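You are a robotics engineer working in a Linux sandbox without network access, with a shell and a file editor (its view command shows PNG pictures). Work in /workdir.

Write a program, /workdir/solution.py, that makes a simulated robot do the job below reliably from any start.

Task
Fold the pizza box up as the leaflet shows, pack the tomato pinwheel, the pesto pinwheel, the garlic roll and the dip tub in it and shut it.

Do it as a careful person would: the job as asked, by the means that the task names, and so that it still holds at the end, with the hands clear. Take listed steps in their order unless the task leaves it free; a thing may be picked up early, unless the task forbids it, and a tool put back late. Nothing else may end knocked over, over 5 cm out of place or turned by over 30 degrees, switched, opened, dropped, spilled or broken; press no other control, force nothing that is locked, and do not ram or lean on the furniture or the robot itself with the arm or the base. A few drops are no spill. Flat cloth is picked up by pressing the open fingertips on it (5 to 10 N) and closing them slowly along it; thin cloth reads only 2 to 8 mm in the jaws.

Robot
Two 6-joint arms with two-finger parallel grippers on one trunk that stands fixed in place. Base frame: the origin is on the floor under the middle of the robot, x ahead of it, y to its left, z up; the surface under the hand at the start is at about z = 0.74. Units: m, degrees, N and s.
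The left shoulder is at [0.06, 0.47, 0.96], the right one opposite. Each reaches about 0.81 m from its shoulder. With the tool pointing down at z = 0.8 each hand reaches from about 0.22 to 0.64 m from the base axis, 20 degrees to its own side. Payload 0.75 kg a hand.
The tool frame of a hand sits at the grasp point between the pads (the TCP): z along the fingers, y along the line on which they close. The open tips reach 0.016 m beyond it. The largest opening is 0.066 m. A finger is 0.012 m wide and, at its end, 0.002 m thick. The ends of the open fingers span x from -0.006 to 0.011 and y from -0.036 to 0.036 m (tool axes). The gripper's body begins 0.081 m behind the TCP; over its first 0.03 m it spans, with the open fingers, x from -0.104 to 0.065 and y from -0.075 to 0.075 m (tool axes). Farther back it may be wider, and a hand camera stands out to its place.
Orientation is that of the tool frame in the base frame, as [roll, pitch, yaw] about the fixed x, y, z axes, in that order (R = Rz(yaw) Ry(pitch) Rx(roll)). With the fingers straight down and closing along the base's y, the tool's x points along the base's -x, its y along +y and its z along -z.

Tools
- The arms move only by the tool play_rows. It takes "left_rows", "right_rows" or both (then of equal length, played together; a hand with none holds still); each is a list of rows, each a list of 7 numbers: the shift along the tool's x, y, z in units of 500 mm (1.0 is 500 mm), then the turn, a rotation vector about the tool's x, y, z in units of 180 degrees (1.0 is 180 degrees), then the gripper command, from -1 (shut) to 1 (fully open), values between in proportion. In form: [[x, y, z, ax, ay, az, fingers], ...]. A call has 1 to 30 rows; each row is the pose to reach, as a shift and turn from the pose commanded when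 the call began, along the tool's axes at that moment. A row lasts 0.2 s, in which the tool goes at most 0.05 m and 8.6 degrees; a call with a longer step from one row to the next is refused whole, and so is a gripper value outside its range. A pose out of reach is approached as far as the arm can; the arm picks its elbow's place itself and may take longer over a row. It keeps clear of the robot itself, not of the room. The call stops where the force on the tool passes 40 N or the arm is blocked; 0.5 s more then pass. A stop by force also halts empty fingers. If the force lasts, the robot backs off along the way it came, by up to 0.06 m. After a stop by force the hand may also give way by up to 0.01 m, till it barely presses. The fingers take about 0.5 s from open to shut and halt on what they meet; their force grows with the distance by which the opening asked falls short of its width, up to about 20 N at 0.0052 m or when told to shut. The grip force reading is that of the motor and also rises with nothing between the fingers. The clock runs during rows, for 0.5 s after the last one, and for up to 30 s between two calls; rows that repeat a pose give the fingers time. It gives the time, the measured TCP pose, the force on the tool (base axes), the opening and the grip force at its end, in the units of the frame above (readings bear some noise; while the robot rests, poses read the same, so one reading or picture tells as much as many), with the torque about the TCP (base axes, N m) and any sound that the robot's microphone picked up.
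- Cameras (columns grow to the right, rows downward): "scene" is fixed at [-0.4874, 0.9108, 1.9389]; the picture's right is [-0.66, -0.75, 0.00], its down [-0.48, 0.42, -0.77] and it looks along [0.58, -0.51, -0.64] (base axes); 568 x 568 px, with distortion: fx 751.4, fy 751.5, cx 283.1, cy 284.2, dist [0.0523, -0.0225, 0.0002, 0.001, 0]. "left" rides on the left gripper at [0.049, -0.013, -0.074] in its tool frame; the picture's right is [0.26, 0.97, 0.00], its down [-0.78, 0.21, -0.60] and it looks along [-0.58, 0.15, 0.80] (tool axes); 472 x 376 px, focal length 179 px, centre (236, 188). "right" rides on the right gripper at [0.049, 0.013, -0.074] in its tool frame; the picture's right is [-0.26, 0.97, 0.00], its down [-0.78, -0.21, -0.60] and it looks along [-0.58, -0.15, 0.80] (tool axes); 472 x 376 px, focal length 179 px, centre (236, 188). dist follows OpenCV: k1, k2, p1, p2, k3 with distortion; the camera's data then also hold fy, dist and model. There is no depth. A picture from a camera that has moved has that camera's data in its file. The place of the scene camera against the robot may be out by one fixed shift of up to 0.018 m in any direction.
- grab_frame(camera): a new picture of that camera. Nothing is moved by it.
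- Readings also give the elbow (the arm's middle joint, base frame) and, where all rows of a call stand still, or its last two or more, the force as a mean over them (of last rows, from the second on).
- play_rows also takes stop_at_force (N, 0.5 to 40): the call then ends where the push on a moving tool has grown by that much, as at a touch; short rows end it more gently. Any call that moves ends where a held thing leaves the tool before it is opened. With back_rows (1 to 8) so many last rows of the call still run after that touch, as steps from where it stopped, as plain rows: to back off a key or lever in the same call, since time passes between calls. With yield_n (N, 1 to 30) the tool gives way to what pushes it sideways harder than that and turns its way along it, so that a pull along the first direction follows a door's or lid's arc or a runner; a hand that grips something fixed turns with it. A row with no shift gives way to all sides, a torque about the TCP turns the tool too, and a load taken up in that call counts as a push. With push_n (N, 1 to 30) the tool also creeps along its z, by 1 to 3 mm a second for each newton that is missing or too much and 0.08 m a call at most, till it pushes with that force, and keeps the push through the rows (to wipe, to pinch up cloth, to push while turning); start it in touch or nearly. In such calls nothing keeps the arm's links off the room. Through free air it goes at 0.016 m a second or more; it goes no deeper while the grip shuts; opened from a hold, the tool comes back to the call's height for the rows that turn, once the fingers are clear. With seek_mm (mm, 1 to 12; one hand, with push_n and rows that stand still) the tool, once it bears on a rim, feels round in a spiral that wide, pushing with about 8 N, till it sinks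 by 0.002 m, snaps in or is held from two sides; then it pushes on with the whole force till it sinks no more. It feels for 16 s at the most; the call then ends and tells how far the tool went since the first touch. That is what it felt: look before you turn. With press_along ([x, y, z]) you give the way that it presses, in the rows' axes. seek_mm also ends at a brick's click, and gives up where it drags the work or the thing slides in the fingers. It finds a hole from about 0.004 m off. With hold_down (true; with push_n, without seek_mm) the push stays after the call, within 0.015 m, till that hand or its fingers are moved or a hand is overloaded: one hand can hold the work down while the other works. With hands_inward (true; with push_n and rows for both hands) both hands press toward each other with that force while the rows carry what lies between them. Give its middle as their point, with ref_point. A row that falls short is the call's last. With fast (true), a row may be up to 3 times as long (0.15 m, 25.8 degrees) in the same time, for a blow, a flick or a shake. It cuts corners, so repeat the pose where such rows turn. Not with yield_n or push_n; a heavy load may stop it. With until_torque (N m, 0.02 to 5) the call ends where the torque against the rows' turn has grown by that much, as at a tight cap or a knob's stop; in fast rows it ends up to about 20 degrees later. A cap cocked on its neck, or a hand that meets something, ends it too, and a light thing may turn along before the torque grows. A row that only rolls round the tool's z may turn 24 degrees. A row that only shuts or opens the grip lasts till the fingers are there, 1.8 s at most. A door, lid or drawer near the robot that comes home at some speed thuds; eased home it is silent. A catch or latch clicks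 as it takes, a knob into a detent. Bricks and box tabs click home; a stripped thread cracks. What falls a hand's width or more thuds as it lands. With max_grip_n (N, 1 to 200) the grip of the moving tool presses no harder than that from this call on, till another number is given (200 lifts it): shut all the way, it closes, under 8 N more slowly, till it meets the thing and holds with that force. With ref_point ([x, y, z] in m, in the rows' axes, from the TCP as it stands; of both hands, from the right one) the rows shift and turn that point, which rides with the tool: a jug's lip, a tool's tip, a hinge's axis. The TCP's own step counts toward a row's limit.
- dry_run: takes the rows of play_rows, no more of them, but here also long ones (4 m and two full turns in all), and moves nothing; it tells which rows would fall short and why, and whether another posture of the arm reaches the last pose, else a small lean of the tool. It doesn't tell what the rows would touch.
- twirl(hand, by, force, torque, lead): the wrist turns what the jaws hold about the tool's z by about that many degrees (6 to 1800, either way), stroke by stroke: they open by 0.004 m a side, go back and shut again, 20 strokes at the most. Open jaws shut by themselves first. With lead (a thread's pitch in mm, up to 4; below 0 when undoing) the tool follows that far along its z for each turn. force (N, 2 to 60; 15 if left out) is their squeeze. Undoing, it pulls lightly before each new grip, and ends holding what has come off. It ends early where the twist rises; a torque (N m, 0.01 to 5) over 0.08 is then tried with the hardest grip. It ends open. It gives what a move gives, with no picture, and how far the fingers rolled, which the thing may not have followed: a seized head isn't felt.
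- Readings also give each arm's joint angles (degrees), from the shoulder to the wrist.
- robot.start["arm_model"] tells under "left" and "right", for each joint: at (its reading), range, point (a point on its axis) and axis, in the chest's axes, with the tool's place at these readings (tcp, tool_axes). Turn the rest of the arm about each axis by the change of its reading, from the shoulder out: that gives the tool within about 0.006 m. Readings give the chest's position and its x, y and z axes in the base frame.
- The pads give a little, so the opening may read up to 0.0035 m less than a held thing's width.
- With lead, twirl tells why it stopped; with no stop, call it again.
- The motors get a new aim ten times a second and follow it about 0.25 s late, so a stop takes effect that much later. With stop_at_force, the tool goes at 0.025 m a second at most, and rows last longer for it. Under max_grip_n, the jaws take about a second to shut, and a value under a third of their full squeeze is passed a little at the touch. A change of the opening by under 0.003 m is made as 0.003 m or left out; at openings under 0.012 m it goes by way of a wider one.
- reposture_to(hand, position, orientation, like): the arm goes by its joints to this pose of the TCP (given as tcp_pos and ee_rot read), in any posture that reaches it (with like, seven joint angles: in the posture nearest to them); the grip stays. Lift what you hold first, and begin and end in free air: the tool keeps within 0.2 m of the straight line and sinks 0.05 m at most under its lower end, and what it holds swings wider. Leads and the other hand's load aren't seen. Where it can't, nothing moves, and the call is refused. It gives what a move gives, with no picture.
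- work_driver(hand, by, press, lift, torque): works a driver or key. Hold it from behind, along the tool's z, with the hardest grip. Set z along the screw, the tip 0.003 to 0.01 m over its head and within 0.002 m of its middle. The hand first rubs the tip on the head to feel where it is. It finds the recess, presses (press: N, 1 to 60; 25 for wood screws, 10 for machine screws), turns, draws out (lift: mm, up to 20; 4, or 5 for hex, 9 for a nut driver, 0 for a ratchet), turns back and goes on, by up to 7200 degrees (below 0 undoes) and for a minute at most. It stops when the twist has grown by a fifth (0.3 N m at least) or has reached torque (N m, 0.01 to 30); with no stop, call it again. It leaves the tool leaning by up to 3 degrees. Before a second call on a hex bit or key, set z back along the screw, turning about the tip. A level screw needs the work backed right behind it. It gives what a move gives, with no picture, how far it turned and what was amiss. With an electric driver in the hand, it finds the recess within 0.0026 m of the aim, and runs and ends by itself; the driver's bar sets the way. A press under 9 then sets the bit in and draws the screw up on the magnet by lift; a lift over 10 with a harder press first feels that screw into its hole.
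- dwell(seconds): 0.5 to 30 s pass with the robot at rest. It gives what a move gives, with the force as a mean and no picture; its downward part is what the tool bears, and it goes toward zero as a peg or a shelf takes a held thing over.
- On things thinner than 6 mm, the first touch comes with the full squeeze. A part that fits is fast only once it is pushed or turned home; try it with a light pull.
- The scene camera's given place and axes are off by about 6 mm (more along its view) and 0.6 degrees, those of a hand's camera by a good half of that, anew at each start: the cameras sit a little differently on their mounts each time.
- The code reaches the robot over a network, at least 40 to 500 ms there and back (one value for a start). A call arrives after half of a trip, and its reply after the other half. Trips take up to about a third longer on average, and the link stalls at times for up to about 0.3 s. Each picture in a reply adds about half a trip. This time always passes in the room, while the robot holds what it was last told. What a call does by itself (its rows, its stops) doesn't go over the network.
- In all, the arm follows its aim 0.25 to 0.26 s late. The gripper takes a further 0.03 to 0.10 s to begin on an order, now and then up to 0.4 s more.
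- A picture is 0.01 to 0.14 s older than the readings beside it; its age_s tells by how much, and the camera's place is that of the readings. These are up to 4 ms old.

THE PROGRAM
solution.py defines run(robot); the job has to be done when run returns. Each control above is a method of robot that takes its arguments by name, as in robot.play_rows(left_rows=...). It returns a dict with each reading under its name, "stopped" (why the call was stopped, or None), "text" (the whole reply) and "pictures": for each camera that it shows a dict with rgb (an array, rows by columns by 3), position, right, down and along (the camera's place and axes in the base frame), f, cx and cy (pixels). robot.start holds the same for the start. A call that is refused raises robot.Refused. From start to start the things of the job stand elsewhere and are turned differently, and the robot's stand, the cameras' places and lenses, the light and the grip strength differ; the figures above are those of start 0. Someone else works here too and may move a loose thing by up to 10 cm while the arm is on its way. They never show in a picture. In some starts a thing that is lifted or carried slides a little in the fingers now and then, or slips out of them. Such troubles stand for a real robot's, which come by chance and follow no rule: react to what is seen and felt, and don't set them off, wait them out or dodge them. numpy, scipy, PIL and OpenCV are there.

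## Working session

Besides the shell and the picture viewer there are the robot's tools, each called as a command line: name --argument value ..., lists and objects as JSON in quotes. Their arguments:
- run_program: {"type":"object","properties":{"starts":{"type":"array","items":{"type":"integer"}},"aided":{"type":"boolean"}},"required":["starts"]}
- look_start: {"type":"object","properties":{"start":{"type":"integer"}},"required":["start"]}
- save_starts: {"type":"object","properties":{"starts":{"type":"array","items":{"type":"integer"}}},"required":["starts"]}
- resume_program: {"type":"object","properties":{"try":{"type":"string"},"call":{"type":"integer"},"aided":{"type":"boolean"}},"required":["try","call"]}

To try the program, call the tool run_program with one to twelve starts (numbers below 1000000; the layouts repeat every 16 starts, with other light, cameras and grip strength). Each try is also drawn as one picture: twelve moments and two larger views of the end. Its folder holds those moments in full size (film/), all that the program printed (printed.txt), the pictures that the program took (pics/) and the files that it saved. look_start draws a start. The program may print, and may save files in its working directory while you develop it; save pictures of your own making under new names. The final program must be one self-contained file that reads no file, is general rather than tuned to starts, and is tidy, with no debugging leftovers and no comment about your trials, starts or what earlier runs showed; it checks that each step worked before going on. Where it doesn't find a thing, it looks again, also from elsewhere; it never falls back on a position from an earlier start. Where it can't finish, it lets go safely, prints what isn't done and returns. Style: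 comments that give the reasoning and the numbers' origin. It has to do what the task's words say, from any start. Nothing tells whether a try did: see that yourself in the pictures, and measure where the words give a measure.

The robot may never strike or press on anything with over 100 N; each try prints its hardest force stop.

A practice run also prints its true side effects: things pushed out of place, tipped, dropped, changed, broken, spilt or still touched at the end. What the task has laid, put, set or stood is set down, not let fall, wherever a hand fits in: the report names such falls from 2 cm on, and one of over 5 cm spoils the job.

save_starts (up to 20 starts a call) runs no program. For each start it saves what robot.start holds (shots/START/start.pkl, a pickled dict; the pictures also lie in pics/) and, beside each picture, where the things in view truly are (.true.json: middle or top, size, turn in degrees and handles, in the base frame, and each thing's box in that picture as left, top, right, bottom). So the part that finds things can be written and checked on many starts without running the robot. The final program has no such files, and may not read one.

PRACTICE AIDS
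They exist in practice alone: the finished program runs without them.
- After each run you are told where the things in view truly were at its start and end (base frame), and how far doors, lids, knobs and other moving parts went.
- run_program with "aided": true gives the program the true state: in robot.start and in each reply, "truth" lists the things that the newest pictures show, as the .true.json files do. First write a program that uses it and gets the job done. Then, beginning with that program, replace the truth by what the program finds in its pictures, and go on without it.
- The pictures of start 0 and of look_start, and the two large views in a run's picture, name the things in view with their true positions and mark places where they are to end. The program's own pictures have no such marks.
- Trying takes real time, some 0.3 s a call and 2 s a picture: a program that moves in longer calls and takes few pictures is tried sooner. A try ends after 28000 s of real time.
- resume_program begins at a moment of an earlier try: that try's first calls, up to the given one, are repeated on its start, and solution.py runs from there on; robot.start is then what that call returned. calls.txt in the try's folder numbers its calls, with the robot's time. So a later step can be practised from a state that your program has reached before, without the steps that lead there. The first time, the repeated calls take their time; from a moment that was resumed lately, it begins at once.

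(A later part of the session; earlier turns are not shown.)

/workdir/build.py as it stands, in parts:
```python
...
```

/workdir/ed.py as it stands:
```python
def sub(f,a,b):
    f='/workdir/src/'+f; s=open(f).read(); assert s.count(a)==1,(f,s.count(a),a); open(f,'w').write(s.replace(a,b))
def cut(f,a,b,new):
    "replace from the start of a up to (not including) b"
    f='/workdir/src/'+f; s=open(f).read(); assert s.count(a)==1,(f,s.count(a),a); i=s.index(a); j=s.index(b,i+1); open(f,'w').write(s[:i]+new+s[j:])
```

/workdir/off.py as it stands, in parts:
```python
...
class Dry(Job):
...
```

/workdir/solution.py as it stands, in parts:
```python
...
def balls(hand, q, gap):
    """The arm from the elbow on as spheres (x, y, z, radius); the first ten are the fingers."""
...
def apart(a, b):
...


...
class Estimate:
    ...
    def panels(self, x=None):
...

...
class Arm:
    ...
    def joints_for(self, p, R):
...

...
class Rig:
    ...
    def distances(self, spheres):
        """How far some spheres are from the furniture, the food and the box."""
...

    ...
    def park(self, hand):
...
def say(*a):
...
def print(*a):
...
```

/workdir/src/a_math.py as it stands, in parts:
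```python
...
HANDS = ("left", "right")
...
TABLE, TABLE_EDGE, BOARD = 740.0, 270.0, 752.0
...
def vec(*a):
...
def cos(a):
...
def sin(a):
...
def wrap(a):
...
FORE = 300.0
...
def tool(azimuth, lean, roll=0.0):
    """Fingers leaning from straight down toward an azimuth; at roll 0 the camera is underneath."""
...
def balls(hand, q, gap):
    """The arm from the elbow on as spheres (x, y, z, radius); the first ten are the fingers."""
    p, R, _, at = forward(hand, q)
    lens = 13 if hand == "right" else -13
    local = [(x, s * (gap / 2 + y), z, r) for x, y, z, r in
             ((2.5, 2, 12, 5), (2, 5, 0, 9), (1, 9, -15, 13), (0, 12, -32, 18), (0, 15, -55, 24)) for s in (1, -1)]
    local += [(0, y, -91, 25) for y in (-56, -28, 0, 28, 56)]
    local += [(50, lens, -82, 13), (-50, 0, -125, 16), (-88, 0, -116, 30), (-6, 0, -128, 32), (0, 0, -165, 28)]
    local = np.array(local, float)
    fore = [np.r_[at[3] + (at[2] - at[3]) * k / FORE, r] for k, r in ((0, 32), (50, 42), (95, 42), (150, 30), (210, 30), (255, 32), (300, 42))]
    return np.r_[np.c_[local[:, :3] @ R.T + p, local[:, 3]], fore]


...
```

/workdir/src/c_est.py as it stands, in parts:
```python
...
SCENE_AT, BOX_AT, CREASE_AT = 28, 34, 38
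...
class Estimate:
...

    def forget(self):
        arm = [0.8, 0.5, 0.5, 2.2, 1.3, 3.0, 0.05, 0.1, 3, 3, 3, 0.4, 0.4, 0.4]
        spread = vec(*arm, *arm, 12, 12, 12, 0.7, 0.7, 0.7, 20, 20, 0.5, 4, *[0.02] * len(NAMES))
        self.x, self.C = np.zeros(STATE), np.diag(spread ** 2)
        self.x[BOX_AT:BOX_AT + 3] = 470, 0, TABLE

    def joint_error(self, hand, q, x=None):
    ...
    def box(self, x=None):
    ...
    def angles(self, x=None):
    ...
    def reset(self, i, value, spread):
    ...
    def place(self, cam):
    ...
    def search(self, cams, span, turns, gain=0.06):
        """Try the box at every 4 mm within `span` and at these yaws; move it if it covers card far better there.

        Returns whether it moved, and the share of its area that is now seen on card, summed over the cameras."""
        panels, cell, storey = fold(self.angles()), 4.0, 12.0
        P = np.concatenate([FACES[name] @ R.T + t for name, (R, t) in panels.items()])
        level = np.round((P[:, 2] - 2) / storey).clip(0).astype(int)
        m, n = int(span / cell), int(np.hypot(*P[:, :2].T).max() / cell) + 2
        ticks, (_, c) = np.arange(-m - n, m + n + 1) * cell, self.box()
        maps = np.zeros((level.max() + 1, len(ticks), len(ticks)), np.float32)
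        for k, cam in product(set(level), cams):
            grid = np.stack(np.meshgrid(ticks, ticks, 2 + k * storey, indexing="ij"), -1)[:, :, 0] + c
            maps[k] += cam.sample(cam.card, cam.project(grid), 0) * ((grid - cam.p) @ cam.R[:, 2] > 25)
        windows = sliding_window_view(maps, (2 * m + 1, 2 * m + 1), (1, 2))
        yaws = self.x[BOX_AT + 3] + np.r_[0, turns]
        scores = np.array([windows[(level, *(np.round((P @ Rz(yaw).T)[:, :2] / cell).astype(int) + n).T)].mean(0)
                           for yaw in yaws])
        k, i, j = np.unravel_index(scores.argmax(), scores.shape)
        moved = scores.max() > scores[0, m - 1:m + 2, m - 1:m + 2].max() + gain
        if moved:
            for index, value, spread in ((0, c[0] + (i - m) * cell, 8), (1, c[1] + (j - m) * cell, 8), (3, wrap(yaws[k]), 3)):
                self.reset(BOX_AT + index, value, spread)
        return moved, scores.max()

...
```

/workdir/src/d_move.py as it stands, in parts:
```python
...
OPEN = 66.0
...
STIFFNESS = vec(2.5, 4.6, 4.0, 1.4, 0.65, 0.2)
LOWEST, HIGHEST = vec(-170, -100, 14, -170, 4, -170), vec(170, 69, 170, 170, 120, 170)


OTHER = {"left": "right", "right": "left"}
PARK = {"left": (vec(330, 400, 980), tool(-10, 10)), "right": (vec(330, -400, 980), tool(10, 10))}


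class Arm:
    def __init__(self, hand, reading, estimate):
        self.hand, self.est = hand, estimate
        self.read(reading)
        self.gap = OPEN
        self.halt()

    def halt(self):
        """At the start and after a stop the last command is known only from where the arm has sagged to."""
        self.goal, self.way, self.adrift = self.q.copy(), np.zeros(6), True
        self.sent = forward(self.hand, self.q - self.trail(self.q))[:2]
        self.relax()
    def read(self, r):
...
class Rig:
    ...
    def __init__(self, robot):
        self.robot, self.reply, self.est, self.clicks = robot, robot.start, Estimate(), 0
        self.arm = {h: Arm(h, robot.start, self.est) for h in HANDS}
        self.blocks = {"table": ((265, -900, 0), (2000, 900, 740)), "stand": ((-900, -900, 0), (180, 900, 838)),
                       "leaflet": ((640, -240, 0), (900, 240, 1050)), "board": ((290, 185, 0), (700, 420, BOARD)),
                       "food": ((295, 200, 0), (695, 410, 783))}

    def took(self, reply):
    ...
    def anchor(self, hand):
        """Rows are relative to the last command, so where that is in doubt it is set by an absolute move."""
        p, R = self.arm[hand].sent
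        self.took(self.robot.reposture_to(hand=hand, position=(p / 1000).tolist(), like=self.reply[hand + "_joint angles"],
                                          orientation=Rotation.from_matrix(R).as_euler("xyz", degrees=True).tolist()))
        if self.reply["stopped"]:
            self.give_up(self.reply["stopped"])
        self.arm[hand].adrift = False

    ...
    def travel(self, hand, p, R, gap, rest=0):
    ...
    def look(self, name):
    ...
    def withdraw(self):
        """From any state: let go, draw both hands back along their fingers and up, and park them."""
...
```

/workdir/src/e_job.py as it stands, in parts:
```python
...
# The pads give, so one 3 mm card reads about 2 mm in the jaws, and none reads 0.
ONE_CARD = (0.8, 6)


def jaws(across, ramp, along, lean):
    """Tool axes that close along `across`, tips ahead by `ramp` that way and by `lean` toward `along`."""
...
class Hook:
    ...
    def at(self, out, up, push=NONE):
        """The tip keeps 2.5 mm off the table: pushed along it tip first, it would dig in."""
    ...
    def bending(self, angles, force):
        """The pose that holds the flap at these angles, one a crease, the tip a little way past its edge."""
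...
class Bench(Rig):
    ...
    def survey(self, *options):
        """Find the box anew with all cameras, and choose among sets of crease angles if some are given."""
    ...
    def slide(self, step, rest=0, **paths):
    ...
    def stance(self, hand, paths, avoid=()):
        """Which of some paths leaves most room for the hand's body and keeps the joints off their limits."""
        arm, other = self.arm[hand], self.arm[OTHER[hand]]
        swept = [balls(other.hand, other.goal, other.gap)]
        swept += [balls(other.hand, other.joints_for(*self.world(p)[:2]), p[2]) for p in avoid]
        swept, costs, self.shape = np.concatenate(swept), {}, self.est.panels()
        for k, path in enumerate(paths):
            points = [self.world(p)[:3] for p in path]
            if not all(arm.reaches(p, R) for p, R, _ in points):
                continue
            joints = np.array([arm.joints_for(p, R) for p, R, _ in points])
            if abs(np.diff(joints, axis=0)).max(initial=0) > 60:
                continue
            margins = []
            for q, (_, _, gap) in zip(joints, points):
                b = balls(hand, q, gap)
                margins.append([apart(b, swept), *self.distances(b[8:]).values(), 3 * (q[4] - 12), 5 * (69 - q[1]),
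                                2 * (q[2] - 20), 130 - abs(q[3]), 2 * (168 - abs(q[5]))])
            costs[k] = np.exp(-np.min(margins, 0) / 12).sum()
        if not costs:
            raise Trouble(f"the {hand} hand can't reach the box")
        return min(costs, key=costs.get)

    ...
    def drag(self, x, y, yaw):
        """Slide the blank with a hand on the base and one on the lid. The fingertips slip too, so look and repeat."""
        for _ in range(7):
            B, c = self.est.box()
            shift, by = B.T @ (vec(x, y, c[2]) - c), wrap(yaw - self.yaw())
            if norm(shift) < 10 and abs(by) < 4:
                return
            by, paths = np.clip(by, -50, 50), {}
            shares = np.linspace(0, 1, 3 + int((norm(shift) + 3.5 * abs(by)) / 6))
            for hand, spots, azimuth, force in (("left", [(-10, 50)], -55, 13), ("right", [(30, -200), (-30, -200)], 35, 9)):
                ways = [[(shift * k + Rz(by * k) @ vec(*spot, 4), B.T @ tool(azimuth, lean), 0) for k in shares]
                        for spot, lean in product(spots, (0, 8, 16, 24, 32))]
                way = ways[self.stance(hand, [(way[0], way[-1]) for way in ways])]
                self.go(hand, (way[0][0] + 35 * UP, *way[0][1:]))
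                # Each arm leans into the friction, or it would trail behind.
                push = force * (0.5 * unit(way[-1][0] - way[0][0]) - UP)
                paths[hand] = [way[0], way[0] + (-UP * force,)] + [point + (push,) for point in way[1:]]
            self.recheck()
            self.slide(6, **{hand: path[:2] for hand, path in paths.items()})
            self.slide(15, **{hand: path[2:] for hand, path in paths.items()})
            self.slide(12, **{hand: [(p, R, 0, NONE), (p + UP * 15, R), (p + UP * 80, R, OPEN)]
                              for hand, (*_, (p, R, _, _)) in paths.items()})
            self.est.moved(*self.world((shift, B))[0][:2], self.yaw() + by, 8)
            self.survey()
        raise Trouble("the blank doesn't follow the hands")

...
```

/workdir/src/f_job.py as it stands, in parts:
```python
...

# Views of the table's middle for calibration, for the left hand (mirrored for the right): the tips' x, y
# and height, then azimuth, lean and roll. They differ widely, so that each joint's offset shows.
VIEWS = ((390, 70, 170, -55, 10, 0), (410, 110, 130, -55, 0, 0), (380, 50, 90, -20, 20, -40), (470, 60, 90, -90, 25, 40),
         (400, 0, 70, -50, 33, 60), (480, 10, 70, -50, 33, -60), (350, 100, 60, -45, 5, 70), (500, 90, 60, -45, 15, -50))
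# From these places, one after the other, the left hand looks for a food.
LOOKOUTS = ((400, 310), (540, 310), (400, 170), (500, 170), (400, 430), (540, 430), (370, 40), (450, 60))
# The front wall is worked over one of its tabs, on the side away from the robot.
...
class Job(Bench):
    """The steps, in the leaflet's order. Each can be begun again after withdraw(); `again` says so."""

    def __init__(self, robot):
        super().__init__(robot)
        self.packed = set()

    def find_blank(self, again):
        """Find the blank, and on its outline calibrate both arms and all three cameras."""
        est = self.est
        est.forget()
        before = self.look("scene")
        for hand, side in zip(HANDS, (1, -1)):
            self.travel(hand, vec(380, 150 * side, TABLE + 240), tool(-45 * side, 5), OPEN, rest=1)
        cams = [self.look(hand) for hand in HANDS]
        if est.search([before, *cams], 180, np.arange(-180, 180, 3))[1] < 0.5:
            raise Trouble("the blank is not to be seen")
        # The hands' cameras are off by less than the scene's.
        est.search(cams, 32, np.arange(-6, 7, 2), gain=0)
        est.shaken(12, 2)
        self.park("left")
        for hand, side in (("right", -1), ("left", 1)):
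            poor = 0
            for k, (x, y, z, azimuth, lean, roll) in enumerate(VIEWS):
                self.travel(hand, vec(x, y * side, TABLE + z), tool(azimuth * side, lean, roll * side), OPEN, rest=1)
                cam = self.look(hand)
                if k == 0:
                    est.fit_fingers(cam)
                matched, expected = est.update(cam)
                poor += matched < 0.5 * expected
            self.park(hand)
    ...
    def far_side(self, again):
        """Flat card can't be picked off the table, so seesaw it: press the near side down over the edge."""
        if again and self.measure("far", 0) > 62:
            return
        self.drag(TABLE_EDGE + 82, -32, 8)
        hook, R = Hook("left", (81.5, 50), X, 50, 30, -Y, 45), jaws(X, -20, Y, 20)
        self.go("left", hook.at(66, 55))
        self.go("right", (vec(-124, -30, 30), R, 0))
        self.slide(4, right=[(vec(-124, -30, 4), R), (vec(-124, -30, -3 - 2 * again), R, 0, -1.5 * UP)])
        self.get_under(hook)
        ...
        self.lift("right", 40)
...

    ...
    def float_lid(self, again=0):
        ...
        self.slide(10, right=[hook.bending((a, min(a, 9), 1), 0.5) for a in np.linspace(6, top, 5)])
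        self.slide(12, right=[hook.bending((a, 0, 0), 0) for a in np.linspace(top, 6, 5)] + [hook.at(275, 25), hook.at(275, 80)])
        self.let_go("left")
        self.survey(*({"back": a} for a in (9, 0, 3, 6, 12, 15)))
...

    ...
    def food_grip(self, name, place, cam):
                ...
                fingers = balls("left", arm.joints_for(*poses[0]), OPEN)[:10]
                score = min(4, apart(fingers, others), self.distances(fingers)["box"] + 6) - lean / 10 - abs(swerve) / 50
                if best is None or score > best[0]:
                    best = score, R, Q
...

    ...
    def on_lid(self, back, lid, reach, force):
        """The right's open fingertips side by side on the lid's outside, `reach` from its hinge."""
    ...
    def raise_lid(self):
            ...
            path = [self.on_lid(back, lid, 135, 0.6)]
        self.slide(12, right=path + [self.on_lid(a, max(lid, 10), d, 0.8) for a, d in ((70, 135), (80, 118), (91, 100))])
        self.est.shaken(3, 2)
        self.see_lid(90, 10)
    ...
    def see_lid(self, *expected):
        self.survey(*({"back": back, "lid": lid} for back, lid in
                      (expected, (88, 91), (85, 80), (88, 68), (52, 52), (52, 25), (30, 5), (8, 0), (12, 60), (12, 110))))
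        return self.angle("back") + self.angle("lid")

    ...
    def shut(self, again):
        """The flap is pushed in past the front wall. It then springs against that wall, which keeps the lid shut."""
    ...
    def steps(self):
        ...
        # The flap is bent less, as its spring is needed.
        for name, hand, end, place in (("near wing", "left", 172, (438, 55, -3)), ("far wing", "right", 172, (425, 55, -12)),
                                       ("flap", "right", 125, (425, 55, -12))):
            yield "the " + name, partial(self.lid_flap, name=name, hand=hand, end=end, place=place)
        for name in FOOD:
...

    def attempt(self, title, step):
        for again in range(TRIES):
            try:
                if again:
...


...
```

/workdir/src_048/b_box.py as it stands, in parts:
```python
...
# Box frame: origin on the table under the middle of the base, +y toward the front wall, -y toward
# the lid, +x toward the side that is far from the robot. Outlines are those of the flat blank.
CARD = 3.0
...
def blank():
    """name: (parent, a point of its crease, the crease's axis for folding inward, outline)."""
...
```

```bash
cd /workdir && OMP_NUM_THREADS=1 python3 t13.py 066 | cut -c1-250; python3 - <<'E'
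from ed import *
s=open('src/a_math.py').read()
doc='''"""Fold a flat pizza box as its leaflet shows, pack the four foods in it and shut it.

The arms are soft and their readings are some degrees off, so nothing is done by the readings alone.
A hinged model of the card is fitted to the pictures of all three cameras. That one fit gives the box's
place and creases and also the errors of arms and cameras, and every move is planned in the box's frame.

Creases spring back, so each panel is bent well past its place. One hand works while the other pins or
holds the card. Each step is checked by the jaws' opening, by sound or by a picture; one that has failed
is begun again from a new look.
"""
'''
open('src/a_math.py','w').write(doc+s)
sub('f_job.py','''        for hand, side in zip(HANDS, (1, -1)):
            self.travel(hand, vec(380, 150 * side, TABLE + 240), tool(-45 * side, 5), OPEN, rest=1)
''','''        x, y, azimuth = OVERVIEWS[again]
        for hand, side in zip(HANDS, (1, -1)):
            self.travel(hand, vec(x, y * side, TABLE + 240), tool(azimuth * side, 5), OPEN, rest=1)
''')
sub('f_job.py','''# Views of the table's middle for calibration''','''# From where the left hand looks for the blank (mirrored for the right): x, y and azimuth, a new one each time.
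OVERVIEWS = ((380, 150, -45), (440, 170, -40), (330, 170, -50), (400, 230, -35))
# Views of the table's middle for calibration''')
sub('c_est.py','''        self.x[BOX_AT:BOX_AT + 3] = 470, 0, TABLE
''','''        # The search for the blank starts from the middle of the table between the arms.
        self.x[BOX_AT:BOX_AT + 3] = 470, 0, TABLE
''')
sub('c_est.py','''    def forget(self):
''','''    def forget(self):
        """The spreads cover the stated errors: 2 to 6 degrees at the tool, up to 18 mm for the scene camera."""
''')
sub('d_move.py','''        self.blocks = {"table"''','''        # What the arms keep out of on their way, as corners of blocks: furniture and the zone of the board.
        self.blocks = {"table"''')
sub('b_box.py','''Outlines are those of the flat blank.''','''Outlines are those of the flat blank,
# as measured in pictures of it.''')
E
python3 build.py final && python3 -m pyflakes solution.py; python3 -m pycodestyle --max-line-length=130 solution.py | head; awk 'length>125' solution.py | wc -l; grep -n -i -E 'start|trial|run[s ]|earlier|debug|truth' solution.py; cat off.py | head -40
```

```text
066_start58 398 []
066_start59 401 []
066_start60 399 []
066_start61 392 []
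066_start62 403 [(317, 'tomato pinwheel', [377.0, 226.0, 764.0], [451.0, 18.0, 822.0]), (318, 'tomato pinwheel', [451.0, 18.0, 822.0], [450.0, 17.0, 755.0])]
066_start63 405 [(316, 'tomato pinwheel', [395.0, 279.0, 764.0], [455.0, 14.0, 823.0]), (317, 'tomato pinwheel', [455.0, 14.0, 823.0], [454.0, 15.0, 755.0]), (323, 'pesto pinwheel', [471.0, 328.0, 764.0], [424.0, 309.0, 764.0])]
066_start65 399 [(313, 'tomato pinwheel', [370.0, 253.0, 764.0], [450.0, 13.0, 822.0]), (314, 'tomato pinwheel', [450.0, 13.0, 822.0], [449.0, 14.0, 755.0])]
066_start70 401 [(336, 'garlic roll', [538.0, 232.0, 767.0], [464.0, 77.0, 825.0]), (337, 'garlic roll', [464.0, 77.0, 825.0], [463.0, 77.0, 758.0])]
3
86:# Link lengths from robot.start["arm_model"], with all joints turned back to zero.
340:        # The search for the blank starts from the middle of the table between the arms.
470:        trial = deepcopy(self)
471:        trial.search([cam], 120, (), gain=0)
472:        return trial.box()[1]
649:        """At the start and after a stop the last command is known only from where the arm has sagged to."""
708:        self.robot, self.reply, self.est, self.clicks = robot, robot.start, Estimate(), 0
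709:        self.arm = {h: Arm(h, robot.start, self.est) for h in HANDS}
944:    def path(self, start, end, force=0.0, count=8):
945:        return [self.bending(a, force * min(1, a / 70)) for a in np.linspace(start, end, count)]
from lib import *
import inspect
class FakeRobot:
    start={'time':0}
    class Refused(Exception): pass
    def dwell(s,**k): pass
    for h in HANDS:
        start[h+'_tcp_pos']=PARK[h][0]/1000; start[h+'_ee_rot']=Rotation.from_matrix(PARK[h][1]).as_euler('xyz',degrees=True); start[h+'_force']=[0,0,0]; start[h+'_grip_width']=.066
class Dry(Job):
    quiet=1; worst=(99,''); 
    def __init__(s,x,y,yaw,**ang):
        super().__init__(FakeRobot()); s.est.x[BOX_AT:BOX_AT+2]=x,y; s.est.x[BOX_AT+3]=yaw; s.reply={}; s.packed=set(); s.rows=0
        for k,v in ang.items(): s.est.expect(k.replace('_',' '),v,1)
    def survey(s,*o):
        if o:
            for k,v in o[0].items(): s.est.expect(k,v,3)
        return 0
    def settle(s,*a,**k): pass
    def anchor(s,*a): pass
    def look(s,*a): pass
    def play(s,tracks,**o):
        st=[f.function for f in inspect.stack()[1:9]]; st=[f for f in st if f not in('move','slide','travel','go','<lambda>')][:2]
        s.shape=s.est.panels(); s.rows+=max(map(len,tracks.values()))
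        for h,t in tracks.items():
            a=s.arm[h]; Q=np.array([r[0] for r in t]); rs=[s.room(h,r[0],r[1]) for r in t]
            m={k:round(min(r[k] for r in rs)) for k in rs[0]}
            bb=min(body(s,h,r[0],r[1]) for r in t)
            warn=[f'{k}={v}' for k,v in m.items() if k not in('box','table') and v<15]+[f'body-box={bb:.0f}']*int(bb<10)+[f'q1={Q[:,1].max():.0f}']*int(Q[:,1].max()>66)+[f'q2={Q[:,2].min():.0f}']*int(Q[:,2].min()<35)+[f'q3={abs(Q[:,3]).max():.0f}']*int(abs(Q[:,3]).max()>120)+[f'q4={Q[:,4].min():.0f}']*int(Q[:,4].min()<20)+[f'q5={abs(Q[:,5]).max():.0f}']*int(abs(Q[:,5]).max()>155)
            s.worst=min(s.worst,(min([v for k,v in m.items() if k not in('box','table')]+[bb+5,3*(Q[:,4].min()-12),5*(69-Q[:,1].max()),2*(Q[:,2].min()-20),135-abs(Q[:,3]).max(),2*(170-abs(Q[:,5]).max())]),h[0]+' '+st[0]+' '+' '.join(warn)))
            if s.quiet<2 and (warn or not s.quiet): print('  ',h[0],'<'.join(st),len(t),np.round(Q[-1]).astype(int),'arm',m['arm'],*warn)
            a.goal=a.q=Q[-1]; a.gap=t[-1][1]; a.width=max(a.gap,5.5)
            if len(t[-1])>2: a.push=t[-1][2]
def body(s,h,q,gap):
    b=balls(h,q,gap)[8:]; p,r=b[:,:3],b[:,3]
    return min((p[:,2]-r-740).min(),min((np.linalg.norm((p-t)@R-np.clip((p-t)@R,*PANEL_BLOCK[n]),axis=1)-r).min() for n,(R,t) in s.shape.items()))
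def show(j,h,pt):
    p,R,gap=j.world(pt)[:3]; q=inverse(h,p-R@TIP,R); j.shape=j.est.panels()
    if q is None: return 'out of reach'
    return f"{np.round(q).astype(int)} "+' '.join(f'{k}={v:.0f}' for k,v in j.room(h,q,gap).items() if v<60)+f' body={body(j,h,q,gap):.0f}'
def scan(f,poses,most=10,**ang):
python3.13: No module named pyflakes
python3.13: No module named pycodestyle
```

```bash
cd /workdir && cat > lint.py <<'E'
import ast,collections,re
s=open('solution.py').read(); t=ast.parse(s)
words=collections.Counter(re.findall(r'[A-Za-z_]\w*',re.sub(r'""".*?"""|#[^\n]*','',s,flags=re.S)))
for n in ast.walk(t):
    names=[]
    if isinstance(n,(ast.FunctionDef,ast.ClassDef)): names=[n.name]
    elif isinstance(n,(ast.Import,ast.ImportFrom)): names=[a.asname or a.name for a in n.names]
    elif isinstance(n,ast.Name) and isinstance(n.ctx,ast.Store) and n.id.isupper(): names=[n.id]
    elif isinstance(n,ast.Attribute) and isinstance(n.ctx,ast.Store): names=[n.attr]
    for m in names:
        if words[m]<2 and not m.startswith('__') and m!='run': print('unused',m)
    if isinstance(n,ast.FunctionDef):
        st={x.id for x in ast.walk(n) if isinstance(x,ast.Name) and isinstance(x.ctx,ast.Store)}|{a.arg for a in n.args.args}
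        ld={x.id for x in ast.walk(n) if isinstance(x,ast.Name) and isinstance(x.ctx,ast.Load)}
        u=st-ld-{'_','self'}
        if u: print('unused local',n.name,u)
print('long',[i+1 for i,l in enumerate(s.split('\n')) if len(l)>120]); print('blank',[s[:m.start()].count('\n') for m in re.finditer(r'\n{4,}',s)]); print(s.count('\n'),'lines')
E
python3 lint.py; python3 - <<'E'
from off import *
j=Dry(450,-30,0)
for x,y,az in OVERVIEWS:
    b=[balls(h,j.arm[h].joints_for(vec(x,y*s,TABLE+240),tool(az*s,5)),66) for h,s in zip(HANDS,(1,-1))]
    j.shape=j.est.panels()
    print(np.round(j.arm['left'].joints_for(vec(x,y,TABLE+240),tool(az,5))),round(apart(*b)),{k:round(v) for k,v in j.distances(b[0]).items()})
E
```

```text
long [147, 464, 724, 1069, 1146, 1147, 1450, 1533, 1639, 1653, 1715]
blank []
1745 lines
[-45.  16.  81.  -0.  78.  -0.] 129 {'table': 239, 'stand': 223, 'leaflet': 186, 'board': 227, 'food': 198, 'box': 236}
[-38.  22.  72.  -0.  81.   2.] 179 {'table': 239, 'stand': 274, 'leaflet': 126, 'board': 227, 'food': 196, 'box': 236}
[-48.   6.  94.  -0.  74.   2.] 159 {'table': 239, 'stand': 186, 'leaflet': 239, 'board': 227, 'food': 196, 'box': 238}
[-35.   9.  91.   0.  75.  -0.] 310 {'table': 239, 'stand': 242, 'leaflet': 159, 'board': 227, 'food': 196, 'box': 239}
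```

```bash
cd /workdir && awk 'length>120 {print NR": "$0}' solution.py; python3 - <<'E'
from ed import *
sub('a_math.py','''    """The arm from the elbow on as spheres (x, y, z, radius); the first ten are the fingers."""''','''    """The arm from the elbow on as spheres (x, y, z, radius), sized by the gripper's stated spans and by pictures.

    The first ten are the fingers, then come the rail, the camera, the motor, the wrist and the forearm."""''')
sub('a_math.py','''    fore = [np.r_[at[3] + (at[2] - at[3]) * k / FORE, r] for k, r in ((0, 32), (50, 42), (95, 42), (150, 30), (210, 30), (255, 32), (300, 42))]
''','''    fore = [np.r_[at[3] + (at[2] - at[3]) * k / FORE, r]
            for k, r in ((0, 32), (50, 42), (95, 42), (150, 30), (210, 30), (255, 32), (300, 42))]
''')
sub('c_est.py','''            for index, value, spread in ((0, c[0] + (i - m) * cell, 8), (1, c[1] + (j - m) * cell, 8), (3, wrap(yaws[k]), 3)):
                self.reset(BOX_AT + index, value, spread)
''','''            self.reset(BOX_AT, c[0] + (i - m) * cell, 8)
            self.reset(BOX_AT + 1, c[1] + (j - m) * cell, 8)
            self.reset(BOX_AT + 3, wrap(yaws[k]), 3)
''')
sub('c_est.py','''        trial = deepcopy(self)
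        trial.search([cam], 120, (), gain=0)
        return trial.box()[1]''','''        alone = deepcopy(self)
        alone.search([cam], 120, (), gain=0)
        return alone.box()[1]''')
sub('d_move.py','''        self.took(self.robot.reposture_to(hand=hand, position=(p / 1000).tolist(), like=self.reply[hand + "_joint angles"],
                                          orientation=Rotation.from_matrix(R).as_euler("xyz", degrees=True).tolist()))
''','''        angles = Rotation.from_matrix(R).as_euler("xyz", degrees=True)
        self.took(self.robot.reposture_to(hand=hand, position=(p / 1000).tolist(), orientation=angles.tolist(),
                                          like=self.reply[hand + "_joint angles"]))
''')
sub('d_move.py','''HIGHEST = vec(-170, -100, 14, -170, 4, -170), vec(170, 69, 170, 170, 120, 170)


''','''HIGHEST = vec(-170, -100, 14, -170, 4, -170), vec(170, 69, 170, 170, 120, 170)
''')
sub('d_move.py','''PARK = {''','''# Parked, a hand is beside the work and out of the scene camera's line to it.
PARK = {''')
sub('d_move.py','''class Arm:
''','''class Arm:
    """One arm: its joints as read (q) and as wanted (goal), and the pose last sent, which allows for their give."""

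''')
sub('e_job.py','''            for hand, spots, azimuth, force in (("left", [(-10, 50)], -55, 13), ("right", [(30, -200), (-30, -200)], 35, 9)):
''','''            for hand, spots, azimuth, force in DRAG:
''')
sub('e_job.py','''ONE_CARD = (0.8, 6)
''','''ONE_CARD = (0.8, 6)
# For sliding the blank: hand, its spots (250 mm from the other's, as a lever for turning), azimuth and force.
DRAG = (("left", [(-10, 50)], -55, 13), ("right", [(30, -200), (-30, -200)], 35, 9))
''')
sub('e_job.py','''            costs[k] = np.exp''','''            # Margins in mm, and joint angles scaled to match; the smallest ones weigh most.
            costs[k] = np.exp''')
sub('f_job.py','''VIEWS = ((390, 70, 170, -55, 10, 0), (410, 110, 130, -55, 0, 0), (380, 50, 90, -20, 20, -40), (470, 60, 90, -90, 25, 40),
         (400, 0, 70, -50, 33, 60), (480, 10, 70, -50, 33, -60), (350, 100, 60, -45, 5, 70), (500, 90, 60, -45, 15, -50))
''','''VIEWS = ((390, 70, 170, -55, 10, 0), (410, 110, 130, -55, 0, 0), (380, 50, 90, -20, 20, -40),
         (470, 60, 90, -90, 25, 40), (400, 0, 70, -50, 33, 60), (480, 10, 70, -50, 33, -60),
         (350, 100, 60, -45, 5, 70), (500, 90, 60, -45, 15, -50))
''')
sub('f_job.py','''    """The steps, in the leaflet's order. Each can be begun again after withdraw(); `again` says so."""''','''    """The steps, in the leaflet's order. Each can be begun again after withdraw(); `again` says so.

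    Before each fold the box is slid to a place (x, y, yaw) worked out from the arms' reach and joint limits."""''')
sub('f_job.py','''        self.slide(12, right=[hook.bending((a, 0, 0), 0) for a in np.linspace(top, 6, 5)] + [hook.at(275, 25), hook.at(275, 80)])
''','''        down = [hook.bending((a, 0, 0), 0) for a in np.linspace(top, 6, 5)]
        self.slide(12, right=down + [hook.at(275, 25), hook.at(275, 80)])
''')
sub('f_job.py','''                score = min(4, apart(fingers, others), self.distances(fingers)["box"] + 6) - lean / 10 - abs(swerve) / 50
''','''                clear = min(4, apart(fingers, others), self.distances(fingers)["box"] + 6)
                score = clear - lean / 10 - abs(swerve) / 50
''')
sub('f_job.py','''        self.slide(12, right=path + [self.on_lid(a, max(lid, 10), d, 0.8) for a, d in ((70, 135), (80, 118), (91, 100))])
''','''        path += [self.on_lid(a, max(lid, 10), reach, 0.8) for a, reach in ((70, 135), (80, 118), (91, 100))]
        self.slide(12, right=path)
''')
sub('f_job.py','''        self.survey(*({"back": back, "lid": lid} for back, lid in
                      (expected, (88, 91), (85, 80), (88, 68), (52, 52), (52, 25), (30, 5), (8, 0), (12, 60), (12, 110))))
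''','''        """How far back and lid are folded together: 180 when shut."""
        states = expected, (88, 91), (85, 80), (88, 68), (52, 52), (52, 25), (30, 5), (8, 0), (12, 60), (12, 110)
        self.survey(*({"back": back, "lid": lid} for back, lid in states))
''')
sub('f_job.py','''        for name, hand, end, place in (("near wing", "left", 172, (438, 55, -3)), ("far wing", "right", 172, (425, 55, -12)),
''','''        for name, hand, end, place in (("near wing", "left", 172, (438, 55, -3)),
                                       ("far wing", "right", 172, (425, 55, -12)),
''')
sub('f_job.py','''        self.drag(TABLE_EDGE + 82, -32, 8)
''','''        # The near crease comes to lie on the table's edge.
        self.drag(TABLE_EDGE + 82, -32, 8)
''')
sub('f_job.py','''    def attempt(self, title, step):
''','''    def attempt(self, title, step):
        """Do a step; after trouble, take the hands out and begin it again."""
''')
E
python3 build.py final; python3 lint.py;  awk 'length>120 {print NR": "$0}' solution.py
cat > hack_move.py <<'E'

_J2=Job
_rng=np.random.default_rng(1)
class Job(_J2):
    def attempt(s,title,step):
        if not s.held and 'finding' not in title:
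            a=_rng.uniform(0,360); d=_rng.uniform(50,95); y=_rng.uniform(-20,20)
            s.est.x[BOX_AT:BOX_AT+2]+=d*cos(a),d*sin(a); s.est.x[BOX_AT+3]+=y; say('PRINT perturbed',title,d*cos(a),d*sin(a),y)
        return super().attempt(title,step)
E
python3 build.py 066_start61 'finding' && cat hack_move.py >> solution.py
```

```text
147:     fore = [np.r_[at[3] + (at[2] - at[3]) * k / FORE, r] for k, r in ((0, 32), (50, 42), (95, 42), (150, 30), (210, 30), (255, 32), (300, 42))]
464:             for index, value, spread in ((0, c[0] + (i - m) * cell, 8), (1, c[1] + (j - m) * cell, 8), (3, wrap(yaws[k]), 3)):
724:         self.took(self.robot.reposture_to(hand=hand, position=(p / 1000).tolist(), like=self.reply[hand + "_joint angles"],
1069:             for hand, spots, azimuth, force in (("left", [(-10, 50)], -55, 13), ("right", [(30, -200), (-30, -200)], 35, 9)):
1146: VIEWS = ((390, 70, 170, -55, 10, 0), (410, 110, 130, -55, 0, 0), (380, 50, 90, -20, 20, -40), (470, 60, 90, -90, 25, 40),
1147:          (400, 0, 70, -50, 33, 60), (480, 10, 70, -50, 33, -60), (350, 100, 60, -45, 5, 70), (500, 90, 60, -45, 15, -50))
1450:         self.slide(12, right=[hook.bending((a, 0, 0), 0) for a in np.linspace(top, 6, 5)] + [hook.at(275, 25), hook.at(275, 80)])
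1533:                 score = min(4, apart(fingers, others), self.distances(fingers)["box"] + 6) - lean / 10 - abs(swerve) / 50
1639:         self.slide(12, right=path + [self.on_lid(a, max(lid, 10), d, 0.8) for a, d in ((70, 135), (80, 118), (91, 100))])
1653:                       (expected, (88, 91), (85, 80), (88, 68), (52, 52), (52, 25), (30, 5), (8, 0), (12, 60), (12, 110))))
1715:         for name, hand, end, place in (("near wing", "left", 172, (438, 55, -3)), ("far wing", "right", 172, (425, 55, -12)),
long []
blank []
1764 lines
resume runs/066_start61 47 finding the blank
```

```bash
cd /workdir && python3 - <<'E'
from ed import *
sub('f_job.py','''            self.park("left")
            self.survey()
        place, cam''','''            self.park("left")
        self.survey()
        place, cam''')
E
python3 build.py 066_start61 'finding' && cat hack_move.py >> solution.py
```

```text
resume runs/066_start61 47 finding the blank
```

resume_program --try "066_start61" --call 47 --aided true

```text
start 61: the program ran to its end; ended at 1083 s after 448 calls; force stops 0; side effects: none; picture: runs/067_start61/film.png
truly, at the start (base frame, m): pizza box middle [0.416, -0.017, 0.741], turned -172.0 degrees; tomato pinwheel middle [0.354, 0.251, 0.764], turned -53.0 degrees; pizza box inside top [0.416, -0.019, 0.743], turned -172.0 degrees; pesto pinwheel middle [0.406, 0.321, 0.764], turned 77.0 degrees; garlic roll middle [0.473, 0.264, 0.767], turned -83.0 degrees; dip tub middle [0.523, 0.335, 0.767], turned -83.0 degrees; serving board middle [0.437, 0.293, 0.746], turned -83.0 degrees; pizza box right side middle [0.31, -0.032, 0.741], turned to 0.0 degrees (shut 90.0, open 0.0); pizza box right back ear middle [0.327,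 -0.142, 0.741], turned to 0.0 degrees (shut 90.0, open 0.0); pizza box right front ear middle [0.294, 0.079, 0.741], turned to -0.0 degrees (shut 90.0, open 0.0); pizza box inner wall middle [0.391, 0.149, 0.741], turned to 0.0 degrees (shut 90.0, open 0.0); pizza box back wall middle [0.432, -0.127, 0.741], turned to -0.0 degrees (shut 90.0, open 0.0); pizza box front wall middle [0.399, 0.094, 0.741], turned to -0.0 degrees (shut 90.0, open 0.0); pizza box wall top middle [0.395, 0.122, 0.741], turned to -0.0 degrees (shut 90.0, open 0.0); pizza box right lid wing middle [0.353, -0.25, 0.741], turned to 0.0 degrees (shut 90.0, open 0.0); pizza box left side middle [0.521, -0.001, 0.741], turned to 0.0 degrees (shut 90.0, open 0.0)
truly, at the end (base frame, m): pizza box middle [0.393, -0.022, 0.741], turned -175.0 degrees; pizza box inside top [0.394, -0.023, 0.743], turned -175.0 degrees; serving board middle [0.437, 0.293, 0.746], turned -83.0 degrees; pizza box right back ear middle [0.346, -0.108, 0.767], turned to 91.2 degrees (shut 90.0, open 0.0); pizza box back wall middle [0.4, -0.109, 0.767], turned to 87.7 degrees (shut 90.0, open 0.0); pizza box wall top middle [0.387, 0.062, 0.792], turned to 88.4 degrees (shut 90.0, open 0.0); pizza box front wall middle [0.387, 0.065, 0.767], turned to 89.4 degrees (shut 90.0, open 0.0); pizza box lid flap middle [0.388, 0.053, 0.769], turned to 86.7 degrees (shut 90.0, open 0.0); pizza box lid middle [0.394, -0.029, 0.79], turned to 93.0 degrees (shut 90.0, open 0.0); pizza box right lid wing middle [0.32, -0.031, 0.771], turned to 97.9 degrees (shut 90.0, open 0.0); pizza box right side middle [0.312, -0.028, 0.767], turned to 89.4 degrees (shut 90.0, open 0.0)
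truly, parts that move: pizza box right side turns from 90 (shut) to 0 (open) degrees: 0 at the start, -6.1 to 142.3 on the way, 89.4 at the end; pizza box right back ear turns from 90 (shut) to 0 (open) degrees: 0 at the start, -16.2 to 172 on the way, 91.2 at the end; pizza box right front ear turns from 90 (shut) to 0 (open) degrees: -0 at the start, -16.2 to 146.6 on the way, 89.6 at the end; pizza box inner wall turns from 90 (shut) to 0 (open) degrees: 0 at the start, 0 to 110.2 on the way, 90.8 at the end; pizza box back wall turns from 90 (shut) to 0 (open) degrees: -0 at the start, -1.6 to 90.6 on the way, 87.7 at the end; pizza box front wall turns from 90 (shut) to 0 (open) degrees: -0 at the start, -1.5 to 90.9 on the way, 89.4 at the end; pizza box wall top turns from 90 (shut) to 0 (open) degrees: -0 at the start, -0 to 98 on the way, 88.4 at the end; pizza box right lid wing turns from 90 (shut) to 0 (open) degrees: 0 at the start, 0 to 172 on the way, 97.9 at the end
[52] the far side: the box has been moved
[96] the near side: the box has been moved
[132] the near back ear: the left arm can't reach [547. -30. 813.]
[171] the near front ear: the right arm can't reach [575. -34. 814.]
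[252] floating the lid: the box has been moved
[280] the near wing: the box has been moved
[313] the far wing: the box has been moved
[354] the flap: the box has been moved
[436] shutting the lid: the left arm can't reach [588. 102. 815.]
[495] The box is folded, packed and shut.
```

```bash
cd /workdir && grep -E 'survey|PRINT' runs/067_start61/log.txt | tail -32 | cut -c1-130; OMP_NUM_THREADS=1 python3 t14.py 067
```

```text
[313]    survey est [441.7  57.2  -3.5] err [ 0.7 -0.8 -0.5] nbe=89/93 1.0s
[313] PRINT the far wing: the box has been moved
[320]    survey est [441.6  57.3  -3.5] err [ 0.6 -0.7 -0.5] nbe=89/93 0.8s
[325]    survey est [441.6  57.1  -3.5] err [ 0.6 -0.9 -0.5] fw=5/2 nbe=89/93 0.8s
[332]    survey est [427.7  55.4 -11.6] err [ 0.7 -0.6 -0.6] fw=5/1 nbe=89/93 0.8s
[349]    survey est [425.5  58.3 -12.4] err [ 0.5 -0.7 -0.4] fw=94/98 nbe=89/93 0.7s
[349] PRINT perturbed the flap -13.6 70.5 19.2
[354]    survey est [425.4  58.3 -12.4] err [ 0.4 -0.7 -0.4] fw=94/98 nbe=89/93 0.8s
[354] PRINT the flap: the box has been moved
[361]    survey est [425.3  58.3 -12.4] err [ 0.3 -0.7 -0.4] fw=94/98 nbe=89/93 0.7s
[365]    survey est [425.3  58.2 -12.4] err [ 0.3 -0.8 -0.4] fw=94/98 nbe=89/93 0.6s
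[378]    survey est [426.8  58.9 -12.8] err [ 0.8 -0.1  0.2] fw=94/98 nbe=89/93 0.7s
[378] PRINT perturbed packing the tomato pinwheel 80.2 -19.7 1.6
[383]    survey est [426.7  58.8 -12.8] err [ 0.7 -0.2  0.2] fw=94/98 nbe=89/93 0.8s
[394] PRINT perturbed packing the pesto pinwheel -9.6 56.4 18.8
[397]    survey est [426.7  58.8 -12.8] err [ 0.7 -1.2  0.2] fw=94/98 nbe=89/93 0.9s
[408] PRINT perturbed packing the garlic roll -54.9 -5.6 4.9
[411]    survey est [424.7  60.1 -12.4] err [ 0.7 -0.9 -0.4] flap=61/64 fw=94/98 nbe=89/93 0.8s
[422] PRINT perturbed packing the dip tub 12.9 -76.5 16.7
[425]    survey est [424.9  59.9 -12.4] err [ 0.9 -1.1 -0.4] flap=61/64 fw=94/98 nbe=89/93 0.8s
[436] PRINT perturbed shutting the lid 71.5 18.2 -1.6
[436] PRINT shutting the lid: the left arm can't reach [588. 102. 815.]
[443]    survey est [424.9  60.  -12.5] err [ 0.9 -1.  -0.5] flap=61/64 fw=94/98 nbe=89/93 1.0s
[446]    survey est [424.9  60.  -12.4] err [ 0.9 -1.  -0.4] flap=61/64 fw=94/98 nbe=89/93 0.6s
[450]    survey est [424.8  60.  -12.4] err [ 0.8 -1.  -0.4] flap=60/64 fw=94/98 nbe=89/93 0.5s
[457]    survey est [394.5 -31.5   4.7] err [ 0.5 -0.5 -0.3] fw=94/98 nbe=89/93 0.6s
[463]    survey est [394.3 -31.6   4.7] err [ 0.3  0.4 -0.3] fw=94/98 nbe=89/94 0.6s
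[468]    survey est [393.9 -32.1   4.6] err [-0.1 -0.1 -0.4] fw=94/98 nbe=90/94 0.7s
[476]    survey est [393.2 -25.9   4.8] err [-0.8  3.1 -0.2] fw=94/98 nbe=90/94 0.6s
[486]    survey est [393.3 -25.6   4.7] err [-0.7 -3.6 -0.3] back=91/88 fw=94/98 0.5s
[491]    survey est [393.2 -21.9   4.3] err [ 0.2  0.1 -0.7] fw=94/98 0.7s
[495] PRINT The box is folded, packed and shut.
067_start61 tom 0/1 (0,-2,z14) pes 0/5 (-2,1,z14) gar 0/0 (-0,-1,z17) dip 0/2 (1,-2,z17)
```

```bash
cd /workdir && python3 build.py final && python3 lint.py && cp -r src src_067 && cp solution.py final_068.py && tail -15 solution.py
```

```text
long []
blank []
1764 lines
            except (Trouble, self.robot.Refused) as why:
                print(f"{title}: {why}")
        return False


def run(robot):
    job = Job(robot)
    left = list(job.steps())
    with suppress(Trouble, robot.Refused):
        job.withdraw()
        while left and job.attempt(*left[0]):
            left.pop(0)
    with suppress(Trouble, robot.Refused):
        job.withdraw()
    print("Not done: " + ", ".join(title for title, _ in left) if left else "The box is folded, packed and shut.")
```

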